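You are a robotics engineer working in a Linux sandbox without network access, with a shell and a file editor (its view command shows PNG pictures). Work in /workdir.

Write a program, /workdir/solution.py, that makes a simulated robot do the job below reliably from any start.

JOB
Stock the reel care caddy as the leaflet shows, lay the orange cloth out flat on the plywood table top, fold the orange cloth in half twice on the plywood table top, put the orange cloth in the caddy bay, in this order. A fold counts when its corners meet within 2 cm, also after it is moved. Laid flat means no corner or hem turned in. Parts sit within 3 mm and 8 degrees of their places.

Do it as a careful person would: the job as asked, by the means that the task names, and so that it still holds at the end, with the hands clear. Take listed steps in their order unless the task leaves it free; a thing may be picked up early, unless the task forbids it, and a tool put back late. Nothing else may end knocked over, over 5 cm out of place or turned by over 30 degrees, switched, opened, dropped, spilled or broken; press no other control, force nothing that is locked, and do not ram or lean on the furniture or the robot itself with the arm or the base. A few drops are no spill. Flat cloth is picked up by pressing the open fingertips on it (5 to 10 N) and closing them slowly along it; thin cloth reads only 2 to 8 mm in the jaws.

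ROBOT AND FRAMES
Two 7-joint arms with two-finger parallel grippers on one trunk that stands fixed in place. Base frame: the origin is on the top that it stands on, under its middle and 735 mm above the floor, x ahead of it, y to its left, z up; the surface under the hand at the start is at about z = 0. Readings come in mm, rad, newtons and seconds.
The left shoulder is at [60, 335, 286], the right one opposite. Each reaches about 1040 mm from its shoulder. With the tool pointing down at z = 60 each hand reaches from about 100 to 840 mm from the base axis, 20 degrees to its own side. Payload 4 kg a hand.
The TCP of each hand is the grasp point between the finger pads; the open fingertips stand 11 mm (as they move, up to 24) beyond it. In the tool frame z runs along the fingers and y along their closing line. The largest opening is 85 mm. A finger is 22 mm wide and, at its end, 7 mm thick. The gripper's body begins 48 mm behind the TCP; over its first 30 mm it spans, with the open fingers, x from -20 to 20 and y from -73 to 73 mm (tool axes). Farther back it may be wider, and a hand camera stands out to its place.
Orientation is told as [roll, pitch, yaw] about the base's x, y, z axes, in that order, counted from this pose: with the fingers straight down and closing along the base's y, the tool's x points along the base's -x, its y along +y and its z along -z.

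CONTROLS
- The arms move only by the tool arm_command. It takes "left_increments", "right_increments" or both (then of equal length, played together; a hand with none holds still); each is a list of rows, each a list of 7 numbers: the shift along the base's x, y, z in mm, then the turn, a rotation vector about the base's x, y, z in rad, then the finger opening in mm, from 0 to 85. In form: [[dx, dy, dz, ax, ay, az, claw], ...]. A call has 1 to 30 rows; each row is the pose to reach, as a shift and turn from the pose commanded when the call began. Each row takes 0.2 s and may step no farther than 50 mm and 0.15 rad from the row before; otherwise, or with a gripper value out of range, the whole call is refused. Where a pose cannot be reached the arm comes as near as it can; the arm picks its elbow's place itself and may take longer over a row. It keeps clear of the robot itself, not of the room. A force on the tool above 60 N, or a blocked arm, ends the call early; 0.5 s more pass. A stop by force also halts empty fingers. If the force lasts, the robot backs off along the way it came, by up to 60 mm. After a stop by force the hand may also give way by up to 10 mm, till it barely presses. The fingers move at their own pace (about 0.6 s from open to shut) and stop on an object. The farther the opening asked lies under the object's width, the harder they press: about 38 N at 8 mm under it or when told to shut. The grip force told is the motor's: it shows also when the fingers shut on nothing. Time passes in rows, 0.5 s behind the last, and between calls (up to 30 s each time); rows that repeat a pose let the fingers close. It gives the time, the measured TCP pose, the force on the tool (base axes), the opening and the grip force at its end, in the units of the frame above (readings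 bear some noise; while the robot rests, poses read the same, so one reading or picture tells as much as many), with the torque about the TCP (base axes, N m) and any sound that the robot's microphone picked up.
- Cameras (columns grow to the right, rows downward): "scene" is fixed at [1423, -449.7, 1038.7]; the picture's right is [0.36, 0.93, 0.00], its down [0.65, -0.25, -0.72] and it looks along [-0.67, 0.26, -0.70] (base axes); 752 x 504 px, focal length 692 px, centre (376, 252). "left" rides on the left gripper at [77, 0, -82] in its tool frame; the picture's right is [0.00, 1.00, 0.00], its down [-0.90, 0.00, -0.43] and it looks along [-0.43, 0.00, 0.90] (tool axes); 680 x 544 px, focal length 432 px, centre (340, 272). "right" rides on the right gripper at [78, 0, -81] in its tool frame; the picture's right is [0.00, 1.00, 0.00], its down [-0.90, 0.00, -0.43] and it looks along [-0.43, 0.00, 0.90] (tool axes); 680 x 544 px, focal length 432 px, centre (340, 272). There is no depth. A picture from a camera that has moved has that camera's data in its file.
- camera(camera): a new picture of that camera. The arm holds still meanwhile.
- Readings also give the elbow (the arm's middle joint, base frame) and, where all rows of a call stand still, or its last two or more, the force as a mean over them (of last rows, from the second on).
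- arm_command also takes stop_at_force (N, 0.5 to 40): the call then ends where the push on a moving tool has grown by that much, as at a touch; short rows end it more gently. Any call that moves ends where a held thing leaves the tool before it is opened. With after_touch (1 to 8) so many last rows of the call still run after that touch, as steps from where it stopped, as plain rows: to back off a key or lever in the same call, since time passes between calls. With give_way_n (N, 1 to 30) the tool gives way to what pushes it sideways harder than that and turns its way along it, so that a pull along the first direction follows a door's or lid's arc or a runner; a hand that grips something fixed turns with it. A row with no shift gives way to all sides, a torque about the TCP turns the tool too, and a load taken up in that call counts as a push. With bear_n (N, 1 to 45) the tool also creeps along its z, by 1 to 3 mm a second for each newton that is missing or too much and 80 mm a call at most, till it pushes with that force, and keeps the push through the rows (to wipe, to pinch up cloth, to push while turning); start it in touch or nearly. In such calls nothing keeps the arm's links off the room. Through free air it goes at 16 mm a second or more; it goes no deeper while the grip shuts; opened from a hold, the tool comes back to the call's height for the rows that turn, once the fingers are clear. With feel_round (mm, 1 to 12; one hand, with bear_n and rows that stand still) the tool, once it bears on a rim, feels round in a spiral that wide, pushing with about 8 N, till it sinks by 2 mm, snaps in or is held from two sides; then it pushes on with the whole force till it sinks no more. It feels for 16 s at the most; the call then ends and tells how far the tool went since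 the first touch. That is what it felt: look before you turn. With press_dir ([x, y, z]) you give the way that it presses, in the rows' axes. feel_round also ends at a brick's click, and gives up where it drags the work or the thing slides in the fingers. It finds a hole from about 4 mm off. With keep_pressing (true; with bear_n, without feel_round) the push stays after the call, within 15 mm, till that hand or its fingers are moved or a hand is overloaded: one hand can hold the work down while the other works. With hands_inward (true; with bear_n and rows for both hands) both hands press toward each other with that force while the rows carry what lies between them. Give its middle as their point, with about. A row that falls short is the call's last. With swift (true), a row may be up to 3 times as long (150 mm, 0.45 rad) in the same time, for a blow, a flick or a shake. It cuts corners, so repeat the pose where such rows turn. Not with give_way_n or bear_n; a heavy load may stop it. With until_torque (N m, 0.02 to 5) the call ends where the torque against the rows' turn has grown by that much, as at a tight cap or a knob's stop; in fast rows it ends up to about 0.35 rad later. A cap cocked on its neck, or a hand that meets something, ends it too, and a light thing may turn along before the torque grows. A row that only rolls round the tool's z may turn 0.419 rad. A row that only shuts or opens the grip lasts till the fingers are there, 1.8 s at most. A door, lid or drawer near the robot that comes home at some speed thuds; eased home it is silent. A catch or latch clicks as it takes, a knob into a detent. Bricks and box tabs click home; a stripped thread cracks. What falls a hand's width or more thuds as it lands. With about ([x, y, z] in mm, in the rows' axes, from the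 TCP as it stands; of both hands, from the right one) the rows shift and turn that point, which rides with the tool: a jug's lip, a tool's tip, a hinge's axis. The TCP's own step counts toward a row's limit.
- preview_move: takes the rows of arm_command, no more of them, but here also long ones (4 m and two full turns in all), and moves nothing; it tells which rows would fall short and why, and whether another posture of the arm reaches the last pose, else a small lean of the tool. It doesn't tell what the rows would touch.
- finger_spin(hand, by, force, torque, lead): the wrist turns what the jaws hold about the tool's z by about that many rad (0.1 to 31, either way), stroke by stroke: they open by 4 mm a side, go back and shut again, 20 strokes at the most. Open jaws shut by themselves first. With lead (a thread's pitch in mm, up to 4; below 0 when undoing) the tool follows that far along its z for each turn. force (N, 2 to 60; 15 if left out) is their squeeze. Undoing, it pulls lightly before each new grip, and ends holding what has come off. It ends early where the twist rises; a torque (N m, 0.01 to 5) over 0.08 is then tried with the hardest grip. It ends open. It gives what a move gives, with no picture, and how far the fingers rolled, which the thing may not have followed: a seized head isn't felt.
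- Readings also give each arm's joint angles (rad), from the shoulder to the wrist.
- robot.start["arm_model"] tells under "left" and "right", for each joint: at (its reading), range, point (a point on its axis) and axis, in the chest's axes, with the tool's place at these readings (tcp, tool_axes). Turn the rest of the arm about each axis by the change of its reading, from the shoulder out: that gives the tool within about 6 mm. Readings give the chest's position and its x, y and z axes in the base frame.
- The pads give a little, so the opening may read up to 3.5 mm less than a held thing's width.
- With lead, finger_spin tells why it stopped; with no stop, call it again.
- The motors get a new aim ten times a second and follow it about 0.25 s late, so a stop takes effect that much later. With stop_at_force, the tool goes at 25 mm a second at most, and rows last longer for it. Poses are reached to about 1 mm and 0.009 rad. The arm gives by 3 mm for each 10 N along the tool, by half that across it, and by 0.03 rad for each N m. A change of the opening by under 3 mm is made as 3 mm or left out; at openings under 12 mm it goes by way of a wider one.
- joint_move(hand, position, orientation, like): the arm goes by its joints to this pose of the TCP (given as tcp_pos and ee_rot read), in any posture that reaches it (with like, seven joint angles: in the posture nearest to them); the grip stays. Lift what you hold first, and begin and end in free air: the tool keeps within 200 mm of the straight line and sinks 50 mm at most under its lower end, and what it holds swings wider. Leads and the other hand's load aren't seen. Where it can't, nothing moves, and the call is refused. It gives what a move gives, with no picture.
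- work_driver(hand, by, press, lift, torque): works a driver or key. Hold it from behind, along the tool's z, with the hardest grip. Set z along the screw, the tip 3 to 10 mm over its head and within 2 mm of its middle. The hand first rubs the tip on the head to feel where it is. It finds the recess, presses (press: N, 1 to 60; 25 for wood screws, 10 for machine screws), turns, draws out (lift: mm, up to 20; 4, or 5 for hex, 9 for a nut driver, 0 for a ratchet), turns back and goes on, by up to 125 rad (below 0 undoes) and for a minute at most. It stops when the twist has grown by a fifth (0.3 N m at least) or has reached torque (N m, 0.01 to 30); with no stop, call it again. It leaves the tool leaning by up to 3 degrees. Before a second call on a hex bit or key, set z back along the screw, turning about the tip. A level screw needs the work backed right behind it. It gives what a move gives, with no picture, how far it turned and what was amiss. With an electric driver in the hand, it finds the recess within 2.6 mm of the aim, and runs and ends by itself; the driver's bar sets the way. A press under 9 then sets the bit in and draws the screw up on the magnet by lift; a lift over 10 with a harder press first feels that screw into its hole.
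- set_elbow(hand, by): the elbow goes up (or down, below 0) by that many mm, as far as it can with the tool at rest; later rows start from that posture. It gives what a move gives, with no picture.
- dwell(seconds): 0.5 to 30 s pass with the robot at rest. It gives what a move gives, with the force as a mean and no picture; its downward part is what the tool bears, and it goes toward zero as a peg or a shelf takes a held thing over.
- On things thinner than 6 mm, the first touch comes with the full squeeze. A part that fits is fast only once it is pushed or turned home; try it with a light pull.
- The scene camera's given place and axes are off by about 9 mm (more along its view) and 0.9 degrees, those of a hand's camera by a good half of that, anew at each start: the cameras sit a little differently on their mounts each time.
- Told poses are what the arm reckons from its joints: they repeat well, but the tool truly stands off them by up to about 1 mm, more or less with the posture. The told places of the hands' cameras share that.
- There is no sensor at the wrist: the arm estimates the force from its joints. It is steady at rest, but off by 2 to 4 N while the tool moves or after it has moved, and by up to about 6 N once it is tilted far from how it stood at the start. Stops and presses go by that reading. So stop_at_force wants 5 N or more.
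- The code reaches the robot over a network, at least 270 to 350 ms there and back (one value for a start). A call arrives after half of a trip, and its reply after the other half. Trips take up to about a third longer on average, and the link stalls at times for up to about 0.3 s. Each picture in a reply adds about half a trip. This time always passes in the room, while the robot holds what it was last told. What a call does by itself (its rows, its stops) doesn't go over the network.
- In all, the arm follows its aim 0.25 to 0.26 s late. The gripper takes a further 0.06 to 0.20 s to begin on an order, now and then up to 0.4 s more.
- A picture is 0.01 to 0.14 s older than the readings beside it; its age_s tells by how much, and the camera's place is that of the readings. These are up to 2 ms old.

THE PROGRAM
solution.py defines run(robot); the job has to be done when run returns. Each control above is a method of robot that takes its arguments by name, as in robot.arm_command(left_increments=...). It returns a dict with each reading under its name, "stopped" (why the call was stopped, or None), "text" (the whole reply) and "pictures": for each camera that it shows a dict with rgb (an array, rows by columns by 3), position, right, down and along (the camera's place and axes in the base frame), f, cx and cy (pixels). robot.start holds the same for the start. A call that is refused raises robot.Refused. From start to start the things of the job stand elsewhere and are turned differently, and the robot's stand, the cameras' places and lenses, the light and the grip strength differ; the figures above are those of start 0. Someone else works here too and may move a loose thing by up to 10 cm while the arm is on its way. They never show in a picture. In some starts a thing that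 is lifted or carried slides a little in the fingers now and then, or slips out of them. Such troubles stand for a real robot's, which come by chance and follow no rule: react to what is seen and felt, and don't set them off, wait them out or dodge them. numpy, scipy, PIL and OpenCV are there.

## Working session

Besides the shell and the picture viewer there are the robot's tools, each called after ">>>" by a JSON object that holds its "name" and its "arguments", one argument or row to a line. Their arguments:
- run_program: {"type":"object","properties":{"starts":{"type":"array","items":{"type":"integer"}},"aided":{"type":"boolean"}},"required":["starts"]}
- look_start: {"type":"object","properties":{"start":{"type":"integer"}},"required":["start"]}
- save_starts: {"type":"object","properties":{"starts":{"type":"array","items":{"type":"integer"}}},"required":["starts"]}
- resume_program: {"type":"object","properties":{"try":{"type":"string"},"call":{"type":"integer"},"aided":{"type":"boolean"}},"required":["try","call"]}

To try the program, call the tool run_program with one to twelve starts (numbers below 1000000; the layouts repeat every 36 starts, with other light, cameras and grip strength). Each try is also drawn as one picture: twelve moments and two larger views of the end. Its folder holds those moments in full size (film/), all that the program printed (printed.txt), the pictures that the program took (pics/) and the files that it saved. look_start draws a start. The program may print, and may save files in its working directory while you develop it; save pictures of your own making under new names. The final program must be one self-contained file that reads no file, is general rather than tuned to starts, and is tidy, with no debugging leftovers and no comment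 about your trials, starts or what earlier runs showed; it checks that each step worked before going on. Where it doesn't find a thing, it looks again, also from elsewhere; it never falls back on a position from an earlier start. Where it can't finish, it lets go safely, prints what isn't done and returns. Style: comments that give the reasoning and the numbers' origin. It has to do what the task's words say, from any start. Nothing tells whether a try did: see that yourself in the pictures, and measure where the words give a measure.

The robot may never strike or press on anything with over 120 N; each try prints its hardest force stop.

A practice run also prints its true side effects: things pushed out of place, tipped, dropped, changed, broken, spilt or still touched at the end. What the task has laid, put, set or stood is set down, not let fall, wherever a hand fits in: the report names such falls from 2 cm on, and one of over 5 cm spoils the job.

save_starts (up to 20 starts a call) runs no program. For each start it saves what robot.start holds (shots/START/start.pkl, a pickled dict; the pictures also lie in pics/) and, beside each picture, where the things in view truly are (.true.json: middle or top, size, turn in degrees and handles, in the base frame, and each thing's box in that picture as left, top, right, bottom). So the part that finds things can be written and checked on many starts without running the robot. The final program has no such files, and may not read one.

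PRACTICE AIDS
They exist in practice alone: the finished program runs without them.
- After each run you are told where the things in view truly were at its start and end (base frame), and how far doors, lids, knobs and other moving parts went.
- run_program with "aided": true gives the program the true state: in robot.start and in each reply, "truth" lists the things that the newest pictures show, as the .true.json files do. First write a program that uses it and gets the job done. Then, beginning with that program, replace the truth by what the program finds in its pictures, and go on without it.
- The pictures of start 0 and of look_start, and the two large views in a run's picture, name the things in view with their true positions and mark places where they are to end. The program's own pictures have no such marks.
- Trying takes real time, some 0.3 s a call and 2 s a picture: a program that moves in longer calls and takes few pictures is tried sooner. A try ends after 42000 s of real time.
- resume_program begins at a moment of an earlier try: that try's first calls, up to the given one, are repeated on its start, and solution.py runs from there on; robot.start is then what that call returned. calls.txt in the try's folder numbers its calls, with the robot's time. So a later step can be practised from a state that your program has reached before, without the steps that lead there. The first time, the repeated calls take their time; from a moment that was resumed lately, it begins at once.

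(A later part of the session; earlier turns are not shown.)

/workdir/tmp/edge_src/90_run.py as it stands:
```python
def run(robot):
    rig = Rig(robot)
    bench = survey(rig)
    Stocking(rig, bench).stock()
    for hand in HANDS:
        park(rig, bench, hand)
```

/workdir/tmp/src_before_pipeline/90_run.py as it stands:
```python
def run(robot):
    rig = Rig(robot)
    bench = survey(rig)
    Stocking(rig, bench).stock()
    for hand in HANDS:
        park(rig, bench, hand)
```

```bash
cd /workdir; cat src/85_fold.py src/90_run.py src/77_edge.py
```

```text
# ------------------------------------------------------- folding and stowing the cloth

def well_folded(outline, length):
    """Layers that lie apart make the outline larger than the folded cloth, or askew."""
    return np.abs(outline.excess(length, SIDE / 2)).max() < 24


class Folding(Handling):
    """Folds the flat cloth twice and lays it in the bay."""

    def __init__(self, rig, bench):
        super().__init__(rig, bench)
        self.loose = None     # from the folded cloth's middle toward its loose corners
        for u in (200, 0, 400, -200):
            if bench.edge is None:
                self.view_of(to_base(bench.frame(), (u, -300, 0)), 440)
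        if bench.edge is None:
            raise Trouble("the table's edge wasn't found")
        self.places = {folding_over: edge_places(bench, SIDE, folding_over)}
        self.lanes = Lanes(bench, FOLD, lambda lane: least_cost(itertools.islice(free_slides(bench, [
            (cost, end, place) for end in each_hem(laid_quad(lane, FOLD))[1::2]
            for cost, place in self.places[folding_over][::2]]), 1), 15))
        self.fold_places = functools.cache(lambda: fold_places(bench, self.lanes))

    def landed_hem(self, lane, width):
        """The frame of the hem that has landed, from what the cameras see past the held one."""
        corners, hems, middles = laid_quad(lane, FOLD)[:2], [], []
        for hand in HANDS:
            corner = min(corners, key=lambda corner: dist(corner, self.rig.pose(hand)[:3]))
            aside, view = unit(corner - corners.mean(0)), self.rig.look(hand)
            outline = see_cloth(self.bench, hand, view, corner, 0.04)
            seen = outline and landed_corner(view, outline, corner, lane.trail, aside)
            if seen:
                hems.append(seen[0])
                middles.append(seen[1] - aside * width / 2)
        if len(hems) < 2:
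            return None
        line = fit_line(np.vstack(hems))
        trail = np.cross(UP, line[1])
        trail *= np.sign(trail @ lane.trail)
        return np.append(crossing(line, (np.mean(middles, 0), trail))[:2], heading(trail))

    def first_fold(self, outline):
        """Hang the cloth by one hem, land its lower half, and lay the held hem on the landed one.
        Gives the outline of the folded cloth, or None."""
        bench, hems = self.bench, each_hem(outline.quad())
        plans = [plan for quad in hems for plan in fold_plans(bench, self.lanes, quad, outline)]
        if not plans:
            self.slide([(cost, quad, target) for cost, place in self.fold_places()
                        for quad in hems for target in each_hem(place)])
            return None
        _, quad, poses, lane, way = cheapest(plans)[0]
        hold = self.pinch(poses)
        if hold is None:
            return None
        hem = np.append(quad[:2, :2].mean(0), heading(axis_of(quad)))
        middle, angle = from_base(hem, hold.middle), hold.heading - hem[2]
        self.carry(hold, way[:-7])
        self.rig.wait(0.5)   # till it hangs still
        for places in (way[-7:-3], way[-3:-2]):   # from the second the cameras see more of it
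            self.carry(hold, places, 20)
            hem = self.landed_hem(lane, dist(*quad[2:]))
            if hem is not None:
                lane = Lane(to_base(hem, middle), hem[2] + angle, toward(hem[2]))
                break
        self.carry(hold, laying(lane, FOLD)[-4:], 18)
        self.smooth_out(HANDS)
        self.spot, self.loose = laid_quad(lane, FOLD).mean(0), -lane.trail
        outline = self.look(360)
        return outline if well_folded(outline, SIDE) else None

    def to_the_edge(self, quads, then, jut):
        """Slide the cloth till the first hem of one of these quads juts over the table's edge.
        Gives its quad then and the plan to take it there, or None."""
        bench, length = self.bench, length_of(quads[0])
        for _ in range(5):
            slid = self.slide([(cost, quad, target) for quad in quads
                               for cost, target in at_the_edge(bench, self.places[then], jut)])
            if slid is None:
                break
            self.loose = turn(slid[1]) @ self.loose
            quad = hem_first(self.look(360).quad(), axis_of(slid[0]))
            axis = axis_of(quad)
            quad[:2] -= axis * max(length - length_of(quad) - 8, 0)   # what hangs down doesn't show
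            quads = [quad]
            if -3.5 < bench.overhang(quad[:2]).mean() - jut < 6 and axis @ bench.edge[1] > np.cos(0.12):
                # The loose corners stray least if the hand is a little nearer to them.
                plan = clamp_plan(bench, quad, 13 * np.sign(np.cross(axis, UP) @ self.loose), then)
                if plan:
                    return quad, *plan[1:]
        return None

    def by_the_faces(self, quads, then, thickness):
        """Take a hem between the pads at the table's edge and lay it as then plans it. All its
        layers are held if the jaws read that thickness. True if that was done."""
        rig = self.rig
        for jut in (JUT, JUT + 6):
            plan = self.to_the_edge(quads, then, jut)
            if plan is None or not self.alone(plan[1], plan[2][0]):
                break
            quad, hand, take, lay, leave = plan
            rig.go(hand, *take[1:-1])
            if rig.go(hand, take[-1], stop_at_force=10):   # the reckoned force jumps at times
                rig.go(hand, take[-1], stop_at_force=10)
            rig.go(hand, *(changed(rig.pose(hand), opening=opening) for opening in (34, 20, 0, 0)))
            if rig.width(hand) > thickness:
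                self.follow({hand: lay[:-5]}, 18)
                rig.wait(0.5)   # till it hangs still
                self.follow({hand: lay[-5:]}, 13)
                rig.go(hand, *leave, step=10)
                return True
            rig.go(hand, take[-1], *take[::-1], step=25)
            quads = [hem_first(self.look(360).quad(), axis_of(quad))]
        return False

    def second_fold(self, outline):
        """Lay one end of the strip on the other. Gives the outline of the folded cloth, or None."""
        end = hem_first(outline.quad(), np.cross(UP, self.loose))
        if not self.by_the_faces([end, np.roll(end, 2, 0)], folding_over, 1.8):
            return None
        self.spot = self.spot + self.bench.edge[1] * SIDE / 4
        outline = self.look(320)
        return outline if well_folded(outline, SIDE / 2) else None

    def stow(self, outline):
        """Carry the cloth by the side where all four layers end, and lay it in the bay."""
        bench, quad = self.bench, hem_first(outline.quad(), -self.loose)
        self.loose = self.loose + bench.edge[1]
        seen = self.view_of(to_base(bench.frame(), (0, 40, 0)), 360)
        if seen:
            bench.follow_caddy(*seen, 0.24)   # the containers hide much of the rack now
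        self.places[into_bay] = edge_places(bench, SIDE / 2, into_bay)
        if not self.by_the_faces([quad], into_bay, 3.8):
            return False
        self.spot = to_base(bench.frame(), at(BAY_MIDDLE, 0))
        outline = self.look(320)
        local = from_base(bench.frame(), outline.border)[:, :2] - BAY_MIDDLE
        return (np.abs(local) < BAY_HALF + 6).all() and well_folded(outline, SIDE / 2)


# ----------------------------------------------------------------------------- the job

STEPS = ["stocking the caddy", "laying the cloth flat", "its first fold", "its second fold",
         "putting it in the bay"]


def put_cloth_away(rig, bench, steps):
    """Spread, fold and stow the cloth; a step that fails its check is begun again from flat."""
    bench.map_room()
    spreading, folding = Spreading(rig, bench), Folding(rig, bench)
    for attempt in itertools.count():
        steps[:] = STEPS[1:]
        done = spreading.flatten(attempt % 3 == 2)   # it may lie flat where it can't be folded
        for step in (folding.first_fold, folding.second_fold, folding.stow):
            del steps[0]
            folding.spot = done.centre
            done = step(done)
            if not done:
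                break
        else:
            steps.clear()
            return
        spreading.spot = folding.spot


def let_go_safely(rig):
    """Lower whatever is still held till it rests, and open the fingers."""
    for hand in HANDS:
        pose = rig.pose(hand)
        if rig.read[hand + "_grip_force"] > 8 and rig.width(hand) > 1.1:
            rig.feel_down(hand, changed(pose, z=tip_drop(pose) + 4), 6)
            rig.go(hand, changed(rig.pose(hand), opening=min(rig.width(hand) + 20, WIDE)))


def run(robot):
    rig, steps = Rig(robot), list(STEPS)
    try:
        bench = survey(rig)
        Stocking(rig, bench).stock()
        put_cloth_away(rig, bench, steps)
        travel_both(rig, bench, {hand: parking(hand) for hand in HANDS})
    except Exception as trouble:   # whatever it was, the hands must end empty and clear
        print(f"Not done: {', '.join(steps)} ({trouble})")
        let_go_safely(rig)
        unwind_both(rig)
# -------------------------------------------- planning to take folded cloth by its faces

# A pinch from above shifts folded layers against each other by 10 mm and more. So folded cloth
# is slid till a hem juts over the table's edge, and is taken there between the flat pads.
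# Its four corners are listed counterclockwise, beginning with the two of that hem.
JUT = 23.0              # two layers stand out this far without drooping much
PRESS_BACK = 70.0       # the fingertips slide it from there: more cloth before them would buckle

# A hand on a hem: how far its fingers are turned off square, and the side that its camera is on.
Clamp = namedtuple("Clamp", "hand yaw side")


def axis_of(quad):
    """The way from the hem into the cloth."""
    return unit(at(quad[2] + quad[3] - quad[0] - quad[1], 0))


def length_of(quad):
    return dist(quad[:2].mean(0), quad[2:].mean(0))


def hem_first(quad, axis):
    return max(each_hem(quad), key=lambda rolled: axis_of(rolled) @ axis)


def slide_ways(quad, target):
    """(cost, points, headings) of curves for the pressed spot. Cloth that is pulled near one end
    swings in behind like a trailer; what it must be turned beyond that may wrinkle it."""
    axes = axis_of(quad), axis_of(target)
    start, end = (at(q[:2].mean(0), 0) + axis * PRESS_BACK for q, axis in zip((quad, target), axes))
    length, span, angle = length_of(quad), dist(start, end), heading(axes[0])
    arm, limp = length / 2 - PRESS_BACK, 2 * (length / SIDE) ** 3
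    swing = arm / (arm ** 2 + (length ** 2 + dist(*quad[:2]) ** 2) / 12)   # rad for each mm aside
    t = np.linspace(0, 1, 3 + int(max(span / 16, abs(wrap(heading(axes[1]) - angle)) / 0.08)))[:, None]
    for lead, tail in itertools.product((0, 0.35, 0.7), repeat=2):
        points = ((1 - t) ** 3 * start + 3 * (1 - t) ** 2 * t * (start - axes[0] * lead * span)
                  + 3 * (1 - t) * t ** 2 * (end + axes[1] * tail * span) + t ** 3 * end)
        angles, cost = [angle], 0.0
        for x, y, _ in np.diff(points, axis=0):
            c, s = np.cos(angles[-1]), np.sin(angles[-1])
            angles.append(angles[-1] - swing * (c * y - s * x))
            cost += np.hypot(x, y) / 500 + limp * max(c * x + s * y, 0) / 60   # pushing wrinkles it too
        forced = wrap(heading(axes[1]) - angles[-1])
        for first, last in ((0, 1), (0, 0.55), (0.3, 0.7)):
            yield (cost + abs(forced) * (limp + 0.05 / (last - first)), points,
                   angles + forced * np.clip((t[:, 0] - first) / (last - first), 0, 1))


def free_slides(bench, jobs):
    """Of all ways for these (cost, quad, target), those that keep clear: (cost, target, stations)."""
    for cost, quad, target, points, angles in cheapest(
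            (cost + extra, quad, target, points, angles) for cost, quad, target in jobs
            for extra, points, angles in slide_ways(quad, target)):
        border = from_base([*points[0, :2], angles[0]], border_of(quad, 8))
        swept = np.array([to_base([*p[:2], angle], border) for p, angle in zip(points, angles)])
        room, jut = bench.sliding_room(swept).min(1), bench.overhang(swept).max(1)
        if room.min() > min(room[0] - 3, 5) and jut.max() < max(jut[0], JUT) + 12:
            yield cost, target, list(zip(points, angles))


def pressing(bench, hand, stations, turned):
    """Poses with both fingertips on the cloth at each station, or None."""
    poses = []
    for point, angle in stations:
        way = toward(angle + turned)
        way *= np.sign(way @ outward(hand, point))
        lean = least_lean(hand, at(point, 30), way)
        poses.append(touching(at(point, 2), angle + turned, way * min(lean, 1), 70))
        if lean > 0.75 or not workable(bench, {hand: poses[-1]}):
            return None
    return poses


def slide_plan(bench, jobs):
    """(hand, poses, target) for the best of these (cost, quad, target), or None."""
    for _, target, stations in itertools.islice(free_slides(bench, jobs), 40):
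        plans = []
        for hand, turned in itertools.product(HANDS, np.radians(np.arange(0, 360, 30))):
            poses = pressing(bench, hand, stations, turned)
            if poses:
                plans.append((max(np.hypot(*pose[4:6]) + 0.05 * twist(hand, pose) ** 2 for pose in poses)
                              + 0.1 * abs(np.sin(turned)), hand, poses))
        if plans:
            return *cheapest(plans)[0][1:], target
    return None


def clamping(clamp, tip, axis, path, opening=0.0):
    """Poses for each (along the axis, up, degrees) of the path, with the fingertips that far from
    the tip, and the fingers pitched down by that much about the hem."""
    z = turn(clamp.yaw) @ axis
    x = np.cross(z, UP) * clamp.side
    poses = []
    for along, up, degrees in path:
        R = cv2.Rodrigues(np.cross(UP, axis) * np.radians(degrees))[0] @ np.column_stack([x, np.cross(z, x), z])
        poses.append(pose_of(tip + axis * along + UP * up - 24 * R[:, 2], R, opening))
    return poses


def taking(clamp, tip, axis):
    """From above, round the hem and onto it; 12 degrees keep the lower finger off the table."""
    return clamping(clamp, tip, axis, ((-40, 130, 60), (-45, 60, 25), (-35, 2, 12), (0, 2, 12)), 50)


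def folding_over(bench, clamp, tip, axis, depth, length, _):
    """(cost, poses that lay the held hem on the far one, poses that let go). The arch is so low
    that the cloth hangs slack, and what lies on the table stays there."""
    end = length - 2 * depth
    return [(0, clamping(clamp, tip, axis, (
        (8, 25, 45), (30, 52, 80), (70, 75, 90), (130, 85, 90), (190, 75, 90), (end - 40, 52, 92),
        (end - 18, 26, 108), (end - 3, 13, 130))), clamping(clamp, tip + axis * end, axis, (
            (-1, 14, 130), (-1, 14, 130), (35, 14, 130), (45, 80, 110)), 12))]


def into_bay(bench, clamp, tip, axis, depth, length, aside):
    """The same for hanging the cloth and laying it along the bay. It lands 20 mm inside one wall
    and is dragged 40 mm, which pulls it straight. Close to its shoulder the hand must slant."""
    caddy, hang = bench.frame(), length - depth
    for (steep, pitch), way in itertools.product(((90, 55), (90, 68), (70, 55), (55, 55), (45, 50)), (-1, 1)):
        trail = toward(caddy[2]) * way
        middle = to_base(caddy, at(BAY_MIDDLE, BAY_Z)) + np.cross(trail, UP) * aside
        end = middle + trail * (BAY_HALF[0] - 60 - hang)
        near = middle + trail * np.clip((tip - middle) @ trail, -110, 110)   # round the arm's foot
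        lift = clamping(clamp, tip, axis, ((8, 30, 45), (35, 90, 80), (70, hang + 70, 90)))
        over = clamping(clamp, near, unit(axis + trail), ((0, hang + 62, max(steep, 70)),))
        bend = (90 - steep) / 3   # from slanting fingers it hangs that far before them
        down = clamping(clamp, end, trail, (
            (hang + 50 - bend, hang + 55, steep), (hang + 48 - bend, hang + 15, steep),
            (hang + 10 - bend, hang - 25, steep), (70, 65, steep - (steep - pitch) / 7),
            (25, 28, (steep + pitch) / 2), (0, 11, pitch)))
        leave = clamping(clamp, end, trail, ((-1, 12, pitch), (-1, 12, pitch), (-28, 18, pitch + 7),
                                             (-32, 90, min(steep, 75))), 16)
        yield (pitch - steep + 35) / 60 + 0.03 * twist(clamp.hand, down[0]) ** 2, lift + over + down, leave


def clamp_plan(bench, quad, aside, then):
    """(cost, hand, poses to take the hem, to lay it, to let go) or None. The hand takes it that
    far to the right of its middle; then is folding_over or into_bay."""
    axis, hem, plans = axis_of(quad), at(quad[:2].mean(0), 0), []
    for yaw, hand, side in itertools.product(np.radians([0, -7, 7, -14, 14, -21, 21, -28, 28, -35, 35]), HANDS, (-1, 1)):
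        if 3 * yaw ** 2 > least_cost(plans, np.inf):
            break
        # The pad is 22 mm wide; its nearer corner stays 2.5 mm off the table.
        clamp, tip = Clamp(hand, yaw, side), hem + np.cross(axis, UP) * aside
        depth = (bench.overhang(tip) - 2.5 - 11 * abs(np.sin(yaw))) / (axis @ bench.edge[1])
        take = taking(clamp, tip + axis * depth, axis)
        if all(can_take(hand, pose) for pose in take):
            for cost, lay, leave in then(bench, clamp, tip + axis * depth, axis, depth, length_of(quad), aside):
                knots = unwound(hand, take + lay + leave)
                # Bench.clearance takes the bay as filled to the brim.
                if all(workable(bench, {hand: changed(pose, z=max(pose[2], 70))}, 4)
                       for pose in [*knots, *(knots[1:] + knots[:-1]) / 2]):
                    plans.append((cost + 3 * yaw ** 2 + 0.03 * twist(hand, take[-1]) ** 2
                                  + 4 * max(wrist_bend(hand, take[-2]) - 1.75, 0), hand, take, lay, leave))
                    break
    return cheapest(plans)[0] if plans else None


def edge_places(bench, length, then):
    """(cost, quad) of places at the edge where cloth of that length can be taken, and 20 mm to
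    either side of which it can too."""
    middle, inward = bench.edge
    quads = [rectangle(middle + np.cross(inward, UP) * along - inward * JUT, inward, length, SIDE / 2)
             for along in np.arange(-700, 701, 20)]
    costs = np.array([(bench.sliding_room(border_of(quad, 10)).min() > -10
                       and clamp_plan(bench, quad, 0, then) or [np.inf])[0] for quad in quads])
    return [(cost, quad) for cost, quad in zip(maximum_filter1d(costs, 3), quads) if cost < np.inf]


def at_the_edge(bench, places, jut):
    """The places, moved to where the edge was last seen."""
    inward = bench.edge[1]
    hems = [(cost, at(quad[:2].mean(0), 0), length_of(quad)) for cost, quad in places]
    return [(cost, rectangle(hem + inward * (bench.overhang(hem) - jut), inward, length, SIDE / 2))
            for cost, hem, length in hems]
```

```bash
cd /workdir; cat src/70_outline.py src/20_view.py dev/m1.py dev/hook.py dev/x8.py dev/build.sh
```

```text
# -------------------------------------------------------------------- seeing the cloth

SIDE = 310.0            # the cloth's side, measured as it lies flat

# A point of the outline: the way into the cloth there, and how much it is like a true corner.
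Corner = namedtuple("Corner", "point inward score")


def crossing(a, b):
    """Where two level lines, each (point, direction, ...), meet."""
    return a[0] + a[1] * np.cross(b[0] - a[0], b[1])[2] / (np.cross(a[1], b[1])[2] + 1e-9)


def border_of(quad, count):
    return np.concatenate([np.linspace(a, b, count, endpoint=False)
                           for a, b in zip(quad, np.roll(quad, -1, 0))])


class Outline:
    """The cloth as it lies, seen from above at one cell a millimetre."""

    def __init__(self, cells, mask, whole):
        self.origin, self.whole, self.area = cells[0, 0], whole, float(mask.sum())
        self.centre = cells[mask].mean(0)
        self.depth = distance_transform_edt(mask) - distance_transform_edt(~mask)
        border = cv2.findContours(mask.astype(np.uint8), cv2.RETR_EXTERNAL,
                                  cv2.CHAIN_APPROX_NONE)[0][0][::-1, 0]
        border = gaussian_filter1d(cells[border[:, 1], border[:, 0]], 1.5, axis=0, mode="wrap")
        length = np.cumsum(np.linalg.norm(border - np.roll(border, 1, 0), axis=1))
        steps = np.arange(length[0], length[-1], 1.0)
        # Counterclockwise, a point each millimetre.
        self.border = np.column_stack([np.interp(steps, length, c) for c in border.T])

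    def inside(self, points):
        """How far the points lie inside the outline."""
        index = (points - self.origin)[..., 1::-1]
        return map_coordinates(self.depth, index.reshape(-1, 2).T, order=1,
                               mode="nearest").reshape(index.shape[:-1])

    def corners(self):
        """The outline's tips. A true corner is sharp and square, between straight hems; or it
        ends a narrow point of bunched cloth, while a fold makes a wide one."""
        border, found = self.border, []
        before, after = (unit(s * (np.roll(border, -s * 22, 0) - border)) for s in (-1, 1))
        bend = np.arctan2(np.cross(before, after)[:, 2], (before * after).sum(1))
        for i in np.flatnonzero((bend > 0.45) & (bend == maximum_filter1d(bend, 45, mode="wrap"))):
            a, b = (fit_line(border.take(i + s * np.arange(5, 38), 0, mode="wrap")) for s in (-1, 1))
            misfit = [np.arcsin(a[1] @ b[1]) / 0.3, max(a[2], b[2]) / 1.5,
                      dist(crossing(a, b), border[i]) / 8]
            arms = unit(border.take([i - 70, i + 70], 0, mode="wrap") - border[i])
            spread = np.arctan2(np.cross(arms[1], arms[0])[2], arms[0] @ arms[1]) % (2 * np.pi)
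            found.append(Corner(border[i], unit(a[1] + b[1]),
                                1 / (1 + np.square(misfit).sum()) - 0.35 * (spread - np.pi / 2)))
        return found

    def quad(self):
        """The four-cornered figure that fits the outline, counterclockwise."""
        box = cv2.boxPoints(cv2.minAreaRect(self.border[:, :2].astype(np.float32)))
        quad = np.array([at(p, self.origin[2]) for p in box])
        for _ in range(2):
            lines = []
            for a, b in zip(quad, np.roll(quad, -1, 0)):
                marks = np.linspace(a, b, 50)[4:-4]
                nearest = np.linalg.norm(marks[:, None] - self.border, axis=2).argmin(1)
                lines.append(fit_line(self.border[nearest]))
            quad = np.array([crossing(lines[k - 1], lines[k]) for k in range(4)])
        return quad

    def square(self, front):
        """The corners that the cloth would have if all of it lay flat; None if it is far from
        that. If it is too short, the hem toward front is taken to be the one turned in."""
        quad = self.quad()
        quad = np.roll(quad, -np.argmax((quad + np.roll(quad, -1, 0)) @ front), 0)
        for near, far in ((0, 3), (1, 2)):
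            if SIDE - 60 < dist(quad[near], quad[far]) < SIDE - 16:
                quad[near] = quad[far] + unit(quad[near] - quad[far]) * (SIDE - 4)
        sides = np.linalg.norm(quad - np.roll(quad, -1, 0), axis=1)
        askew = abs(dist(quad[0], quad[2]) - dist(quad[1], quad[3]))
        return quad if np.abs(sides - SIDE).max() < 16 and askew < 45 else None

    def lack_at(self, point):
        """From the outline out to the point; nothing if the cloth covers it."""
        nearest = self.border[np.linalg.norm(self.border - point, axis=1).argmin()]
        return (point - nearest) * (self.inside(point) < 0)

    def excess(self, long, short):
        """By how much the outline is longer, wider and more askew than a rectangle of that size."""
        quad = self.quad()
        sides = np.linalg.norm(quad - np.roll(quad, -1, 0), axis=1)
        sides = np.roll(sides, int(sides[::2].sum() < sides[1::2].sum()))
        return np.append(sides - [long, short] * 2, (dist(quad[0], quad[2]) - dist(quad[1], quad[3])) / 2)


def box_corners(low, high):
    return np.array(list(itertools.product(*zip(low, high))), float)


def see_cloth(bench, hand, view, centre, least=0.08):
    """The largest patch on the table that is much redder than the plywood, or None."""
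    cells = grid(centre, (400, 400), 1.0, min(floor_under(bench.frame(), at(centre, 0)), BAY_Z) + 2)
    pixels = view.project(cells)

    def behind(box):
        covered = np.zeros(view.grey.shape, np.float32)
        hull = view.project(to_base(bench.caddy[hand], box_corners(box[0] - 2, box[1] + 2)))
        cv2.fillConvexPoly(covered, cv2.convexHull(hull.clip(-9999, 9999).astype(np.int32)), 1.0)
        return view.sample(covered, pixels) > 0.5

    room, seen, caddy = bench.room_at(cells), view.sees(pixels), behind(WALLS)
    table = seen & (room > 10) & ~caddy
    if table.sum() < 2.5 * least * SIDE ** 2:
        return None
    tones = view.sample(view.tones(bench.white[hand]), pixels)
    red, yellow, _ = np.moveaxis(tones - np.percentile(tones[table], 25, axis=0), -1, 0)
    # The cloth is 0.33 redder than the plywood; its border is half way up. The caddy's wood is
    # as red, but only 0.15 yellower where the cloth is 0.45.
    mask = ((red > 0.18) & seen & ~behind(RACK)
            & np.where(caddy, cv2.GaussianBlur(yellow, (0, 0), 1.5) > 0.32, room > -30))
    mask = cv2.morphologyEx(mask.astype(np.uint8), cv2.MORPH_OPEN, np.ones((3, 3), np.uint8))
    labels = cv2.connectedComponents(mask, connectivity=4)[1]
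    mask = binary_fill_holes(labels == np.bincount(labels[(mask > 0) & ((room > 0) | caddy)],
                                                   minlength=2).argmax())
    if not least < mask.sum() / SIDE ** 2 < 1.5:
        return None
    rim = cv2.dilate(mask.astype(np.uint8), np.ones((5, 5), np.uint8)) > 0
    whole = seen[rim].all() and not (rim[[0, -1]].any() or rim[:, [0, -1]].any())
    return Outline(cells, mask, whole)


def landed_corner(view, outline, corner, trail, aside):
    """Marks on the hem and on the side of a corner that should lie there, from the view past
    the fingers that hold the upper layer. trail leads into the cloth, aside out of it."""
    def marks(starts, way):
        rays = starts[:, None] + np.arange(-55, 56)[:, None] * way
        first = (outline.inside(rays) > 0).argmax(1)
        found = rays[np.arange(len(rays)), first]
        return found[(first > 0) & view.sees(view.project(found - 5 * way))]

    hem = marks(corner - np.outer(np.arange(40, 85, 5), aside), trail)
    if len(hem) < 6:
        return None
    back = np.median((hem - corner) @ trail)
    side = marks(corner + np.outer(back + np.arange(12, 35, 4), trail), -aside)
    return (hem, np.median(side, 0)) if len(side) > 3 else None


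# ---------------------------------------------------------------------------- pictures

class View:
    """One picture of a hand camera. mount (shift, turn) corrects the camera's told place."""

    def __init__(self, picture, mount):
        self.rgb, self.f = picture["rgb"], picture["f"]
        self.middle = np.array([picture["cx"], picture["cy"]]) - 0.5
        axes = np.column_stack([picture[k] for k in ("right", "down", "along")])
        self.told = np.array(picture["position"], float), Rot.from_matrix(axes).as_matrix()
        self.place(mount)
        # In logarithms, light and colour cast are offsets and drop out of differences.
        self.log = np.log(cv2.GaussianBlur(self.rgb.astype(np.float32), (0, 0), 0.8) + 6)
        self.grey = self.log.mean(2)
        self.slopes = [cv2.Sobel(self.log, cv2.CV_32F, *order) / 8 for order in ((1, 0), (0, 1))]

    def place(self, mount):
        p, R = self.told
        self.p, self.R = p + R @ mount[:3], R @ Rot.from_rotvec(mount[3:]).as_matrix()
        return self

    def project(self, points):
        q = (np.asarray(points, float) - self.p) @ self.R
        return self.middle + self.f * q[..., :2] / np.maximum(q[..., 2:], 1e-3)

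    def on_level(self, pixels, z):
        """Where the rays through these pixels meet the level z."""
        flat = (np.asarray(pixels, float) - self.middle) / self.f
        ray = np.concatenate([flat, np.ones(flat.shape[:-1] + (1,))], -1) @ self.R.T
        return self.p + ray * (z - self.p[2]) / ray[..., 2:]

    def sees(self, pixels):
        """False outside the picture and behind the wide-open fingers and the palm."""
        u, v = pixels[..., 0], pixels[..., 1]
        height, width = self.grey.shape
        side, low = np.abs(u - self.middle[0]) / self.f, (v - self.middle[1]) / self.f
        fingers = (low > 0.07) & (side > 0.24) & (side < 0.43 + low) | (low > 0.58)
        return (u > 3) & (u < width - 4) & (v > 3) & (v < height - 4) & ~fingers

    def sample(self, image, pixels):
        flat = pixels.reshape(-1, 2).astype(np.float32)
        rows = np.resize(flat, (len(flat) // 1000 + 1, 1000, 2))   # remap wants a table
        out = cv2.remap(image, rows, None, cv2.INTER_LINEAR, borderMode=cv2.BORDER_REPLICATE)
        out = out.reshape((-1,) + image.shape[2:])[:len(flat)]
        return out.reshape(pixels.shape[:-1] + image.shape[2:])

    def tones(self, reference):
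        """Red over green, green over blue and brightness, each against a reference colour."""
        r, g, b = cv2.split(self.log - reference.astype(np.float32))
        return cv2.merge([r - g, g - b, (r + g + b) / 3])


def own(): return np.array(PROXY.truth["orange cloth"]["own_corners"])
def peek(tag, trail=None, cam='scene'):
    RIG.note(RIG.robot.camera(camera=cam)); t = PROXY.truth['orange cloth']; o = own(); D = np.linalg.norm(o[:, None] - o, axis=2)
    r = o - o.mean(0)
    if trail is not None: r = r @ np.array([trail, np.cross(UP, trail), UP]).T
    print('TRUTH #%d %-12s' % (PROXY.n, tag), 'gaps', sorted(int(D[i, j]) for i in range(4) for j in range(i)), 'x', r[:, 0].round().astype(int).tolist(), 'y', r[:, 1].round().astype(int).tolist(), 'z', o[:, 2].astype(int).tolist(), 'at', o.mean(0)[:2].round().tolist(), 'top', t['top_z'], 'open', t['lies_open'], 'w', [round(RIG.width(h), 1) for h in HANDS])
class Rigid:
    def __init__(s, poses):
        s.hands = list(poses); tips = np.array([fingertip(q) for q in poses.values()])
        s.middle, s.heading, s.span = at(tips.mean(0), 0), heading(tips[1] - tips[0]), dist(tips[0, :2], tips[1, :2])
        s.R = [turn(-s.heading) @ axes_of(q) for q in poses.values()]
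        s.off = [axes_of(q).T @ (q[:3] - t) for q, t in zip(poses.values(), tips)]
    def poses(s, middle, angle, nod=0.0, opening=0.0, back=0.0):
        """nod > 0: fingers point to the left of the line"""
        out = {}
        for hand, side, R, off in zip(s.hands, (-1, 1), s.R, s.off):
            R = turn(angle) @ cv2.Rodrigues(np.array([nod, 0, 0.]))[0] @ R
            q = pose_of(middle + toward(angle) * side * s.span / 2 + R @ off, R, opening)
            out[hand] = changed(q, z=max(q[2], tip_drop(q) + 3))
        return out
def go_hold(rig, hold, places, step=20):
    st = [hold.poses(*p) for p in places]
    for s in st: print('   ', {h: (can_take(h, q), round(dist(wrist_of(q), SHOULDER[h]))) for h, q in s.items()}, round(gap_between(s)))
    if rig: rig.move({h: [s[h] for s in st] for h in hold.hands}, step)
def mid_spots(quad, inset=16):
    a, b = at(quad[0] + quad[3], 0) / 2, at(quad[1] + quad[2], 0) / 2; along = unit(b - a)
    return [[Spot(0, p, heading(along) + np.pi / 2)] for p in (a + along * inset, b - along * inset)]
def dev_run(robot):
    global RIG
    rig = RIG = Rig(robot); bench = load_state(rig, '/workdir/runs/033_start6/state.pkl'); save_state(rig, bench); X, Y = np.eye(3)[:2]
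    for hand in HANDS: rig.opening[hand] = 85.0 if rig.width(hand) > 80 else 0.0 if rig.width(hand) < 12 else rig.width(hand)
    F = Handling(rig, bench); F.spot = np.array([772., -75, 0]); ol = F.look(); peek('flat')
    quad = hem_first(ol.quad(), Y); pairs = pinch_pairs(bench, mid_spots(quad), 3); print(pairs)
    poses = pairs[0][1]; F.touch_down(poses); F.bear({h: (0, 0 * X) for h in HANDS}, 8, 5); hold = Rigid({h: rig.pose(h) for h in HANDS}); print(hold.middle, hold.heading, hold.span)
    m, h0, h1 = hold.middle, hold.heading, hold.heading + wrap(-np.pi / 2 - hold.heading)
    go_hold(rig, hold, [(at(m, 14), h0)]); peek('pinched')
    go_hold(rig, hold, [(at(m, 180), h0)]); peek('lifted', Y); peek('lifted', Y, 'left')
    end = np.array([735., -215, 0]); P = lambda s, z, nod: (end + X * s + UP * z, h1, nod)
    go_hold(rig, hold, [(at(m, 180) + Y * -40, (h0 + h1) / 2, 0.2), P(120, 180, 0.5), P(190, 175, 0.8)], 25); rig.wait(0.5); peek('hang', X)
    for k in range(2):
        go_hold(rig, hold, [P(178, 150, 0.8), P(140, 115, 0.75), P(45, 38, 0.75), P(0, 12, 0.8)], 18); peek('landed', X)
        if k == 0: go_hold(rig, hold, [P(45, 50, 0.75), P(140, 140, 0.75), P(190, 175, 0.8)], 25); rig.wait(0.5); peek('hang', X)
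    go_hold(rig, hold, [(end + UP * 12, h1, 0.8, 14)] * 2 + [(end - X * 32 + UP * 20, h1, 0.8, 14), (end - X * 32 + UP * 110, h1, 0.6, 14)], 14); peek('released', X)
    F.spot = end + 60 * X; ol = F.look(400); peek('fold1', X); print(ol.excess(SIDE, SIDE / 2), ol.quad())


# ======================= dev harness
import sys, os, time, pickle, traceback
np.set_printoptions(precision=2, suppress=True, linewidth=200)
class _Proxy:
    def __init__(s, robot):
        s.r, s.start, s.Refused, s.n, s.np, s.t0 = robot, robot.start, robot.Refused, 0, 0, time.time(); s.truth = {}
        s.keep(robot.start)
    def keep(s, rep):
        for t in rep.get('truth') or []: s.truth[t['name']] = t
    def __getattr__(s, name):
        f = getattr(s.r, name)
        def call(**kw):
            s.n += 1
            try: rep = f(**kw)
            except s.Refused as e:
                print('  #REFUSED', name, e); s.n -= 1; raise
            s.keep(rep)
            if name == 'camera':
                cam = kw['camera']; s.last = rep['pictures'][cam]; pic = dict(s.last); s.np += 1
                pic['truth'] = rep.get('truth'); pic['cam'] = cam; pic['read'] = {k: v for k, v in rep.items() if k not in ('pictures', 'truth')}
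                pic['rgb'] = cv2.imencode('.jpg', np.ascontiguousarray(pic['rgb']), [1, 97, cv2.IMWRITE_JPEG_SAMPLING_FACTOR, 0x111111])[1]
                pickle.dump(pic, open('c%03d.pkl' % s.n, 'wb')); print('  #%d picture %s' % (s.n, cam))
            elif name != 'preview_move':
                hands = [h for h in HANDS if h + '_increments' in kw or kw.get('hand') == h] or []
                opts = {k: v for k, v in kw.items() if 'increments' not in k and k not in ('hand', 'position', 'orientation', 'like')}
                o = '  #%d %.0fs/%.0fr %s %s' % (s.n, rep.get('clock', 0), time.time() - s.t0, name if name != 'arm_command' else '', opts or '')
                for h in hands:
                    o += ' | %s %s F%s w%.1f g%.0f q3,5,6,7 %s ez%d' % (h[0], np.round(rep[h + '_tcp_pos'], 1), np.round(rep[h + '_force']).astype(int), rep[h + '_gripper_width'], rep[h + '_grip_force'], np.round(np.array(rep[h + '_joint angles'])[[2, 4, 5, 6]], 1), rep[h + '_elbow'][2])
                if rep.get('stopped'): o += ' STOP: ' + rep['stopped'][:110]
                for l in rep.get('text', '').split('\n'):
                    if any(w in l.lower() for w in ('sound', 'heard', 'thud', 'short', 'felt', 'note')): o += ' TXT: ' + l[:160]
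                print(o)
            return rep
        return call
_run = run
def run(robot):
    global PROXY
    out = sys.stdout; sys.stdout = open('log.txt', 'w', buffering=1); PROXY = _Proxy(robot)
    try: (dev_run if 'dev_run' in globals() else _run)(PROXY)
    except Exception:
        traceback.print_exc(file=sys.stdout); print(traceback.format_exc()[-300:], file=out)
    sys.stdout = out
def save_state(rig, bench, name='state.pkl'):
    pickle.dump(dict(mount=rig.mount, bench=vars(bench)), open(name, 'wb'))
def load_state(rig, path):
    d = pickle.load(open(path, 'rb')); rig.mount = d['mount']; bench = Bench(); vars(bench).update(d['bench']); return bench
_survey = survey
def survey(rig):
    bench = _survey(rig); save_state(rig, bench)
    print('survey', bench.caddy, bench.leaflet, rig.mount)
    return bench
def _show(x):
    if isinstance(x, Sighting): return 'S(%s %s %.2f)' % (np.round(x.foot, 1), np.round(x.axis, 2), x.score)
    if isinstance(x, Part): return x.name
    if isinstance(x, (float, np.floating)): return '%.2f' % x
    if isinstance(x, (tuple, list)): return '(' + ', '.join(map(_show, x[:6])) + ')'
    if isinstance(x, np.ndarray): return str(np.round(x, 2)) if x.size < 13 else 'arr'
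    if isinstance(x, (str, int, bool, np.bool_, type(None))): return str(x)
    return '.'
def trace(owner, name, args=True):
    f = owner[name] if isinstance(owner, dict) else getattr(owner, name)
    def g(*a, **k):
        t = time.process_time(); r = f(*a, **k)
        print('%s(%s) -> %s [%.1fs]' % (name, ', '.join(x for x in map(_show, a) if x not in ('.', 'arr')) if args else '', _show(r), time.process_time() - t)); return r
    owner.__setitem__(name, g) if isinstance(owner, dict) else setattr(owner, name, g)
for _n in ('find_in_grip', 'fit_freely', 'find_standing', 'find_lying', 'in_its_hole'): trace(globals(), _n)
for _n in ('take', 'insert', 'stand_at'): trace(Stocking, _n)
_fr = fit_rack
def fit_rack(view, pose, free_height=False):
    r = _fr(view, pose, free_height); print('fit_rack %.2f' % r[0], np.round((r[1] - pose) * [1, 1, 100], 2)); return r
import json
def ev(kind, **k):
    print('EV', json.dumps(dict(kind=kind, n=PROXY.n, t=round(RIG.read['clock']), **k), default=lambda x: np.round(x, 2).tolist()))
def cloth_now():
    t = PROXY.truth.get('orange cloth') or {}
    return dict(own=t.get('own_corners'), open=t.get('lies_open'), top=t.get('top_z'))
class TimeUp(BaseException): pass
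LIMIT = 900
def wrapm(owner, name, after, before=None):
    f = owner[name] if isinstance(owner, dict) else getattr(owner, name)
    def g(*a, **k):
        if before: before(*a, **k)
        r = f(*a, **k)
        try: after(r, *a, **k)
        except Exception: traceback.print_exc(file=sys.stdout)
        return r
    owner.__setitem__(name, g) if isinstance(owner, dict) else setattr(owner, name, g)
def in_time(*a, **k):
    if RIG.read['clock'] > LIMIT: raise TimeUp()
_ri = Rig.__init__
def _rinit(self, robot):
    global RIG
    RIG = self; _ri(self, robot)
Rig.__init__ = _rinit
wrapm(Handling, 'look', lambda ol, *a, **k: ev('look', area=ol.area / SIDE ** 2, whole=bool(ol.whole), quad=ol.quad()[:, :2], **cloth_now()))
def _plans(r, self, outline, flip):
    if r: c, poses, lane, way, over = r[0]; print("NOTE spread", round(c, 2), [(fingertip(q)[:2].round(), round(np.degrees(wrap(q[3] - Hold(poses).heading - np.pi / 2, np.pi)))) for q in poses.values()], lane, "over %.1f" % over)
wrapm(Spreading, 'spread_plans', _plans, in_time)
wrapm(Spreading, 'drag', lambda r, *a: print('NOTE drag'))
wrapm(Spreading, 'stretch', lambda r, s, hold: print('NOTE stretch', round(hold.span)))
wrapm(Spreading, 'sweep', lambda r, s, p, lack: print("NOTE sweep", p[:2].round(), lack[:2].round()))
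wrapm(Spreading, 'tidy', lambda r, *a: ev('tidied', says=bool(r), **cloth_now()))
wrapm(Handling, 'pinch', lambda r, s, poses, *a: print('NOTE pinch', bool(r), [round(RIG.width(h), 1) for h in poses], [q.round(2).tolist() for q in poses.values()]))
wrapm(Handling, 'slide', lambda r, *a: print('NOTE slid', r and (r[0][:, :2].round().tolist(), round(r[1], 2))))
wrapm(Folding, 'landed_hem', lambda r, s, lane, w: ev('landed', hem=r, lane=[*lane.middle[:2], heading(lane.trail)], w=[RIG.width(h) for h in HANDS], **cloth_now()))
wrapm(Folding, 'to_the_edge', lambda r, s, *a: print('NOTE edge', r and (s.bench.overhang(r[0][:2]), r[1], r[2][-1], r[3][-1]), s.bench.edge))
wrapm(Folding, 'by_the_faces', lambda r, *a: print('NOTE faces', r))
wrapm(globals(), 'well_folded', lambda r, ol, L: ev('folded', ok=bool(r), L=L, excess=ol.excess(L, SIDE / 2), area=ol.area / SIDE ** 2, **cloth_now()))
wrapm(Folding, 'first_fold', lambda r, *a: ev('fold1', ok=bool(r)))
wrapm(Folding, 'second_fold', lambda r, *a: ev('fold2', ok=bool(r)))
wrapm(Folding, 'stow', lambda r, *a: ev('stowed', ok=bool(r), **cloth_now()))
wrapm(Bench, 'follow_caddy', lambda r, *a: print('follow_caddy', r))
def dev_run(robot):
    rig, steps = Rig(robot), list(STEPS); bench = survey(rig); ev('surveyed')
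    try: Stocking(rig, bench).stock(); ev('stocked')
    except Exception: traceback.print_exc(file=sys.stdout); ev('stockfail'); let_go_safely(rig)
    save_state(rig, bench)
    try: put_cloth_away(rig, bench, steps); ev('done')
    except TimeUp: ev('timeup')
    finally: save_state(rig, bench, 'state_end.pkl')
    travel_both(rig, bench, {hand: parking(hand) for hand in HANDS})
#!/bin/bash
# build.sh [dev experiment file]: without 'final', the dev harness is appended
cd /workdir
if [ "$1" == final ]; then cat src/*.py > solution.py; else cat src/*.py dev/hook.py $@ > solution.py; fi
python3 -c "import solution" && rm -rf __pycache__ && wc -l solution.py
```

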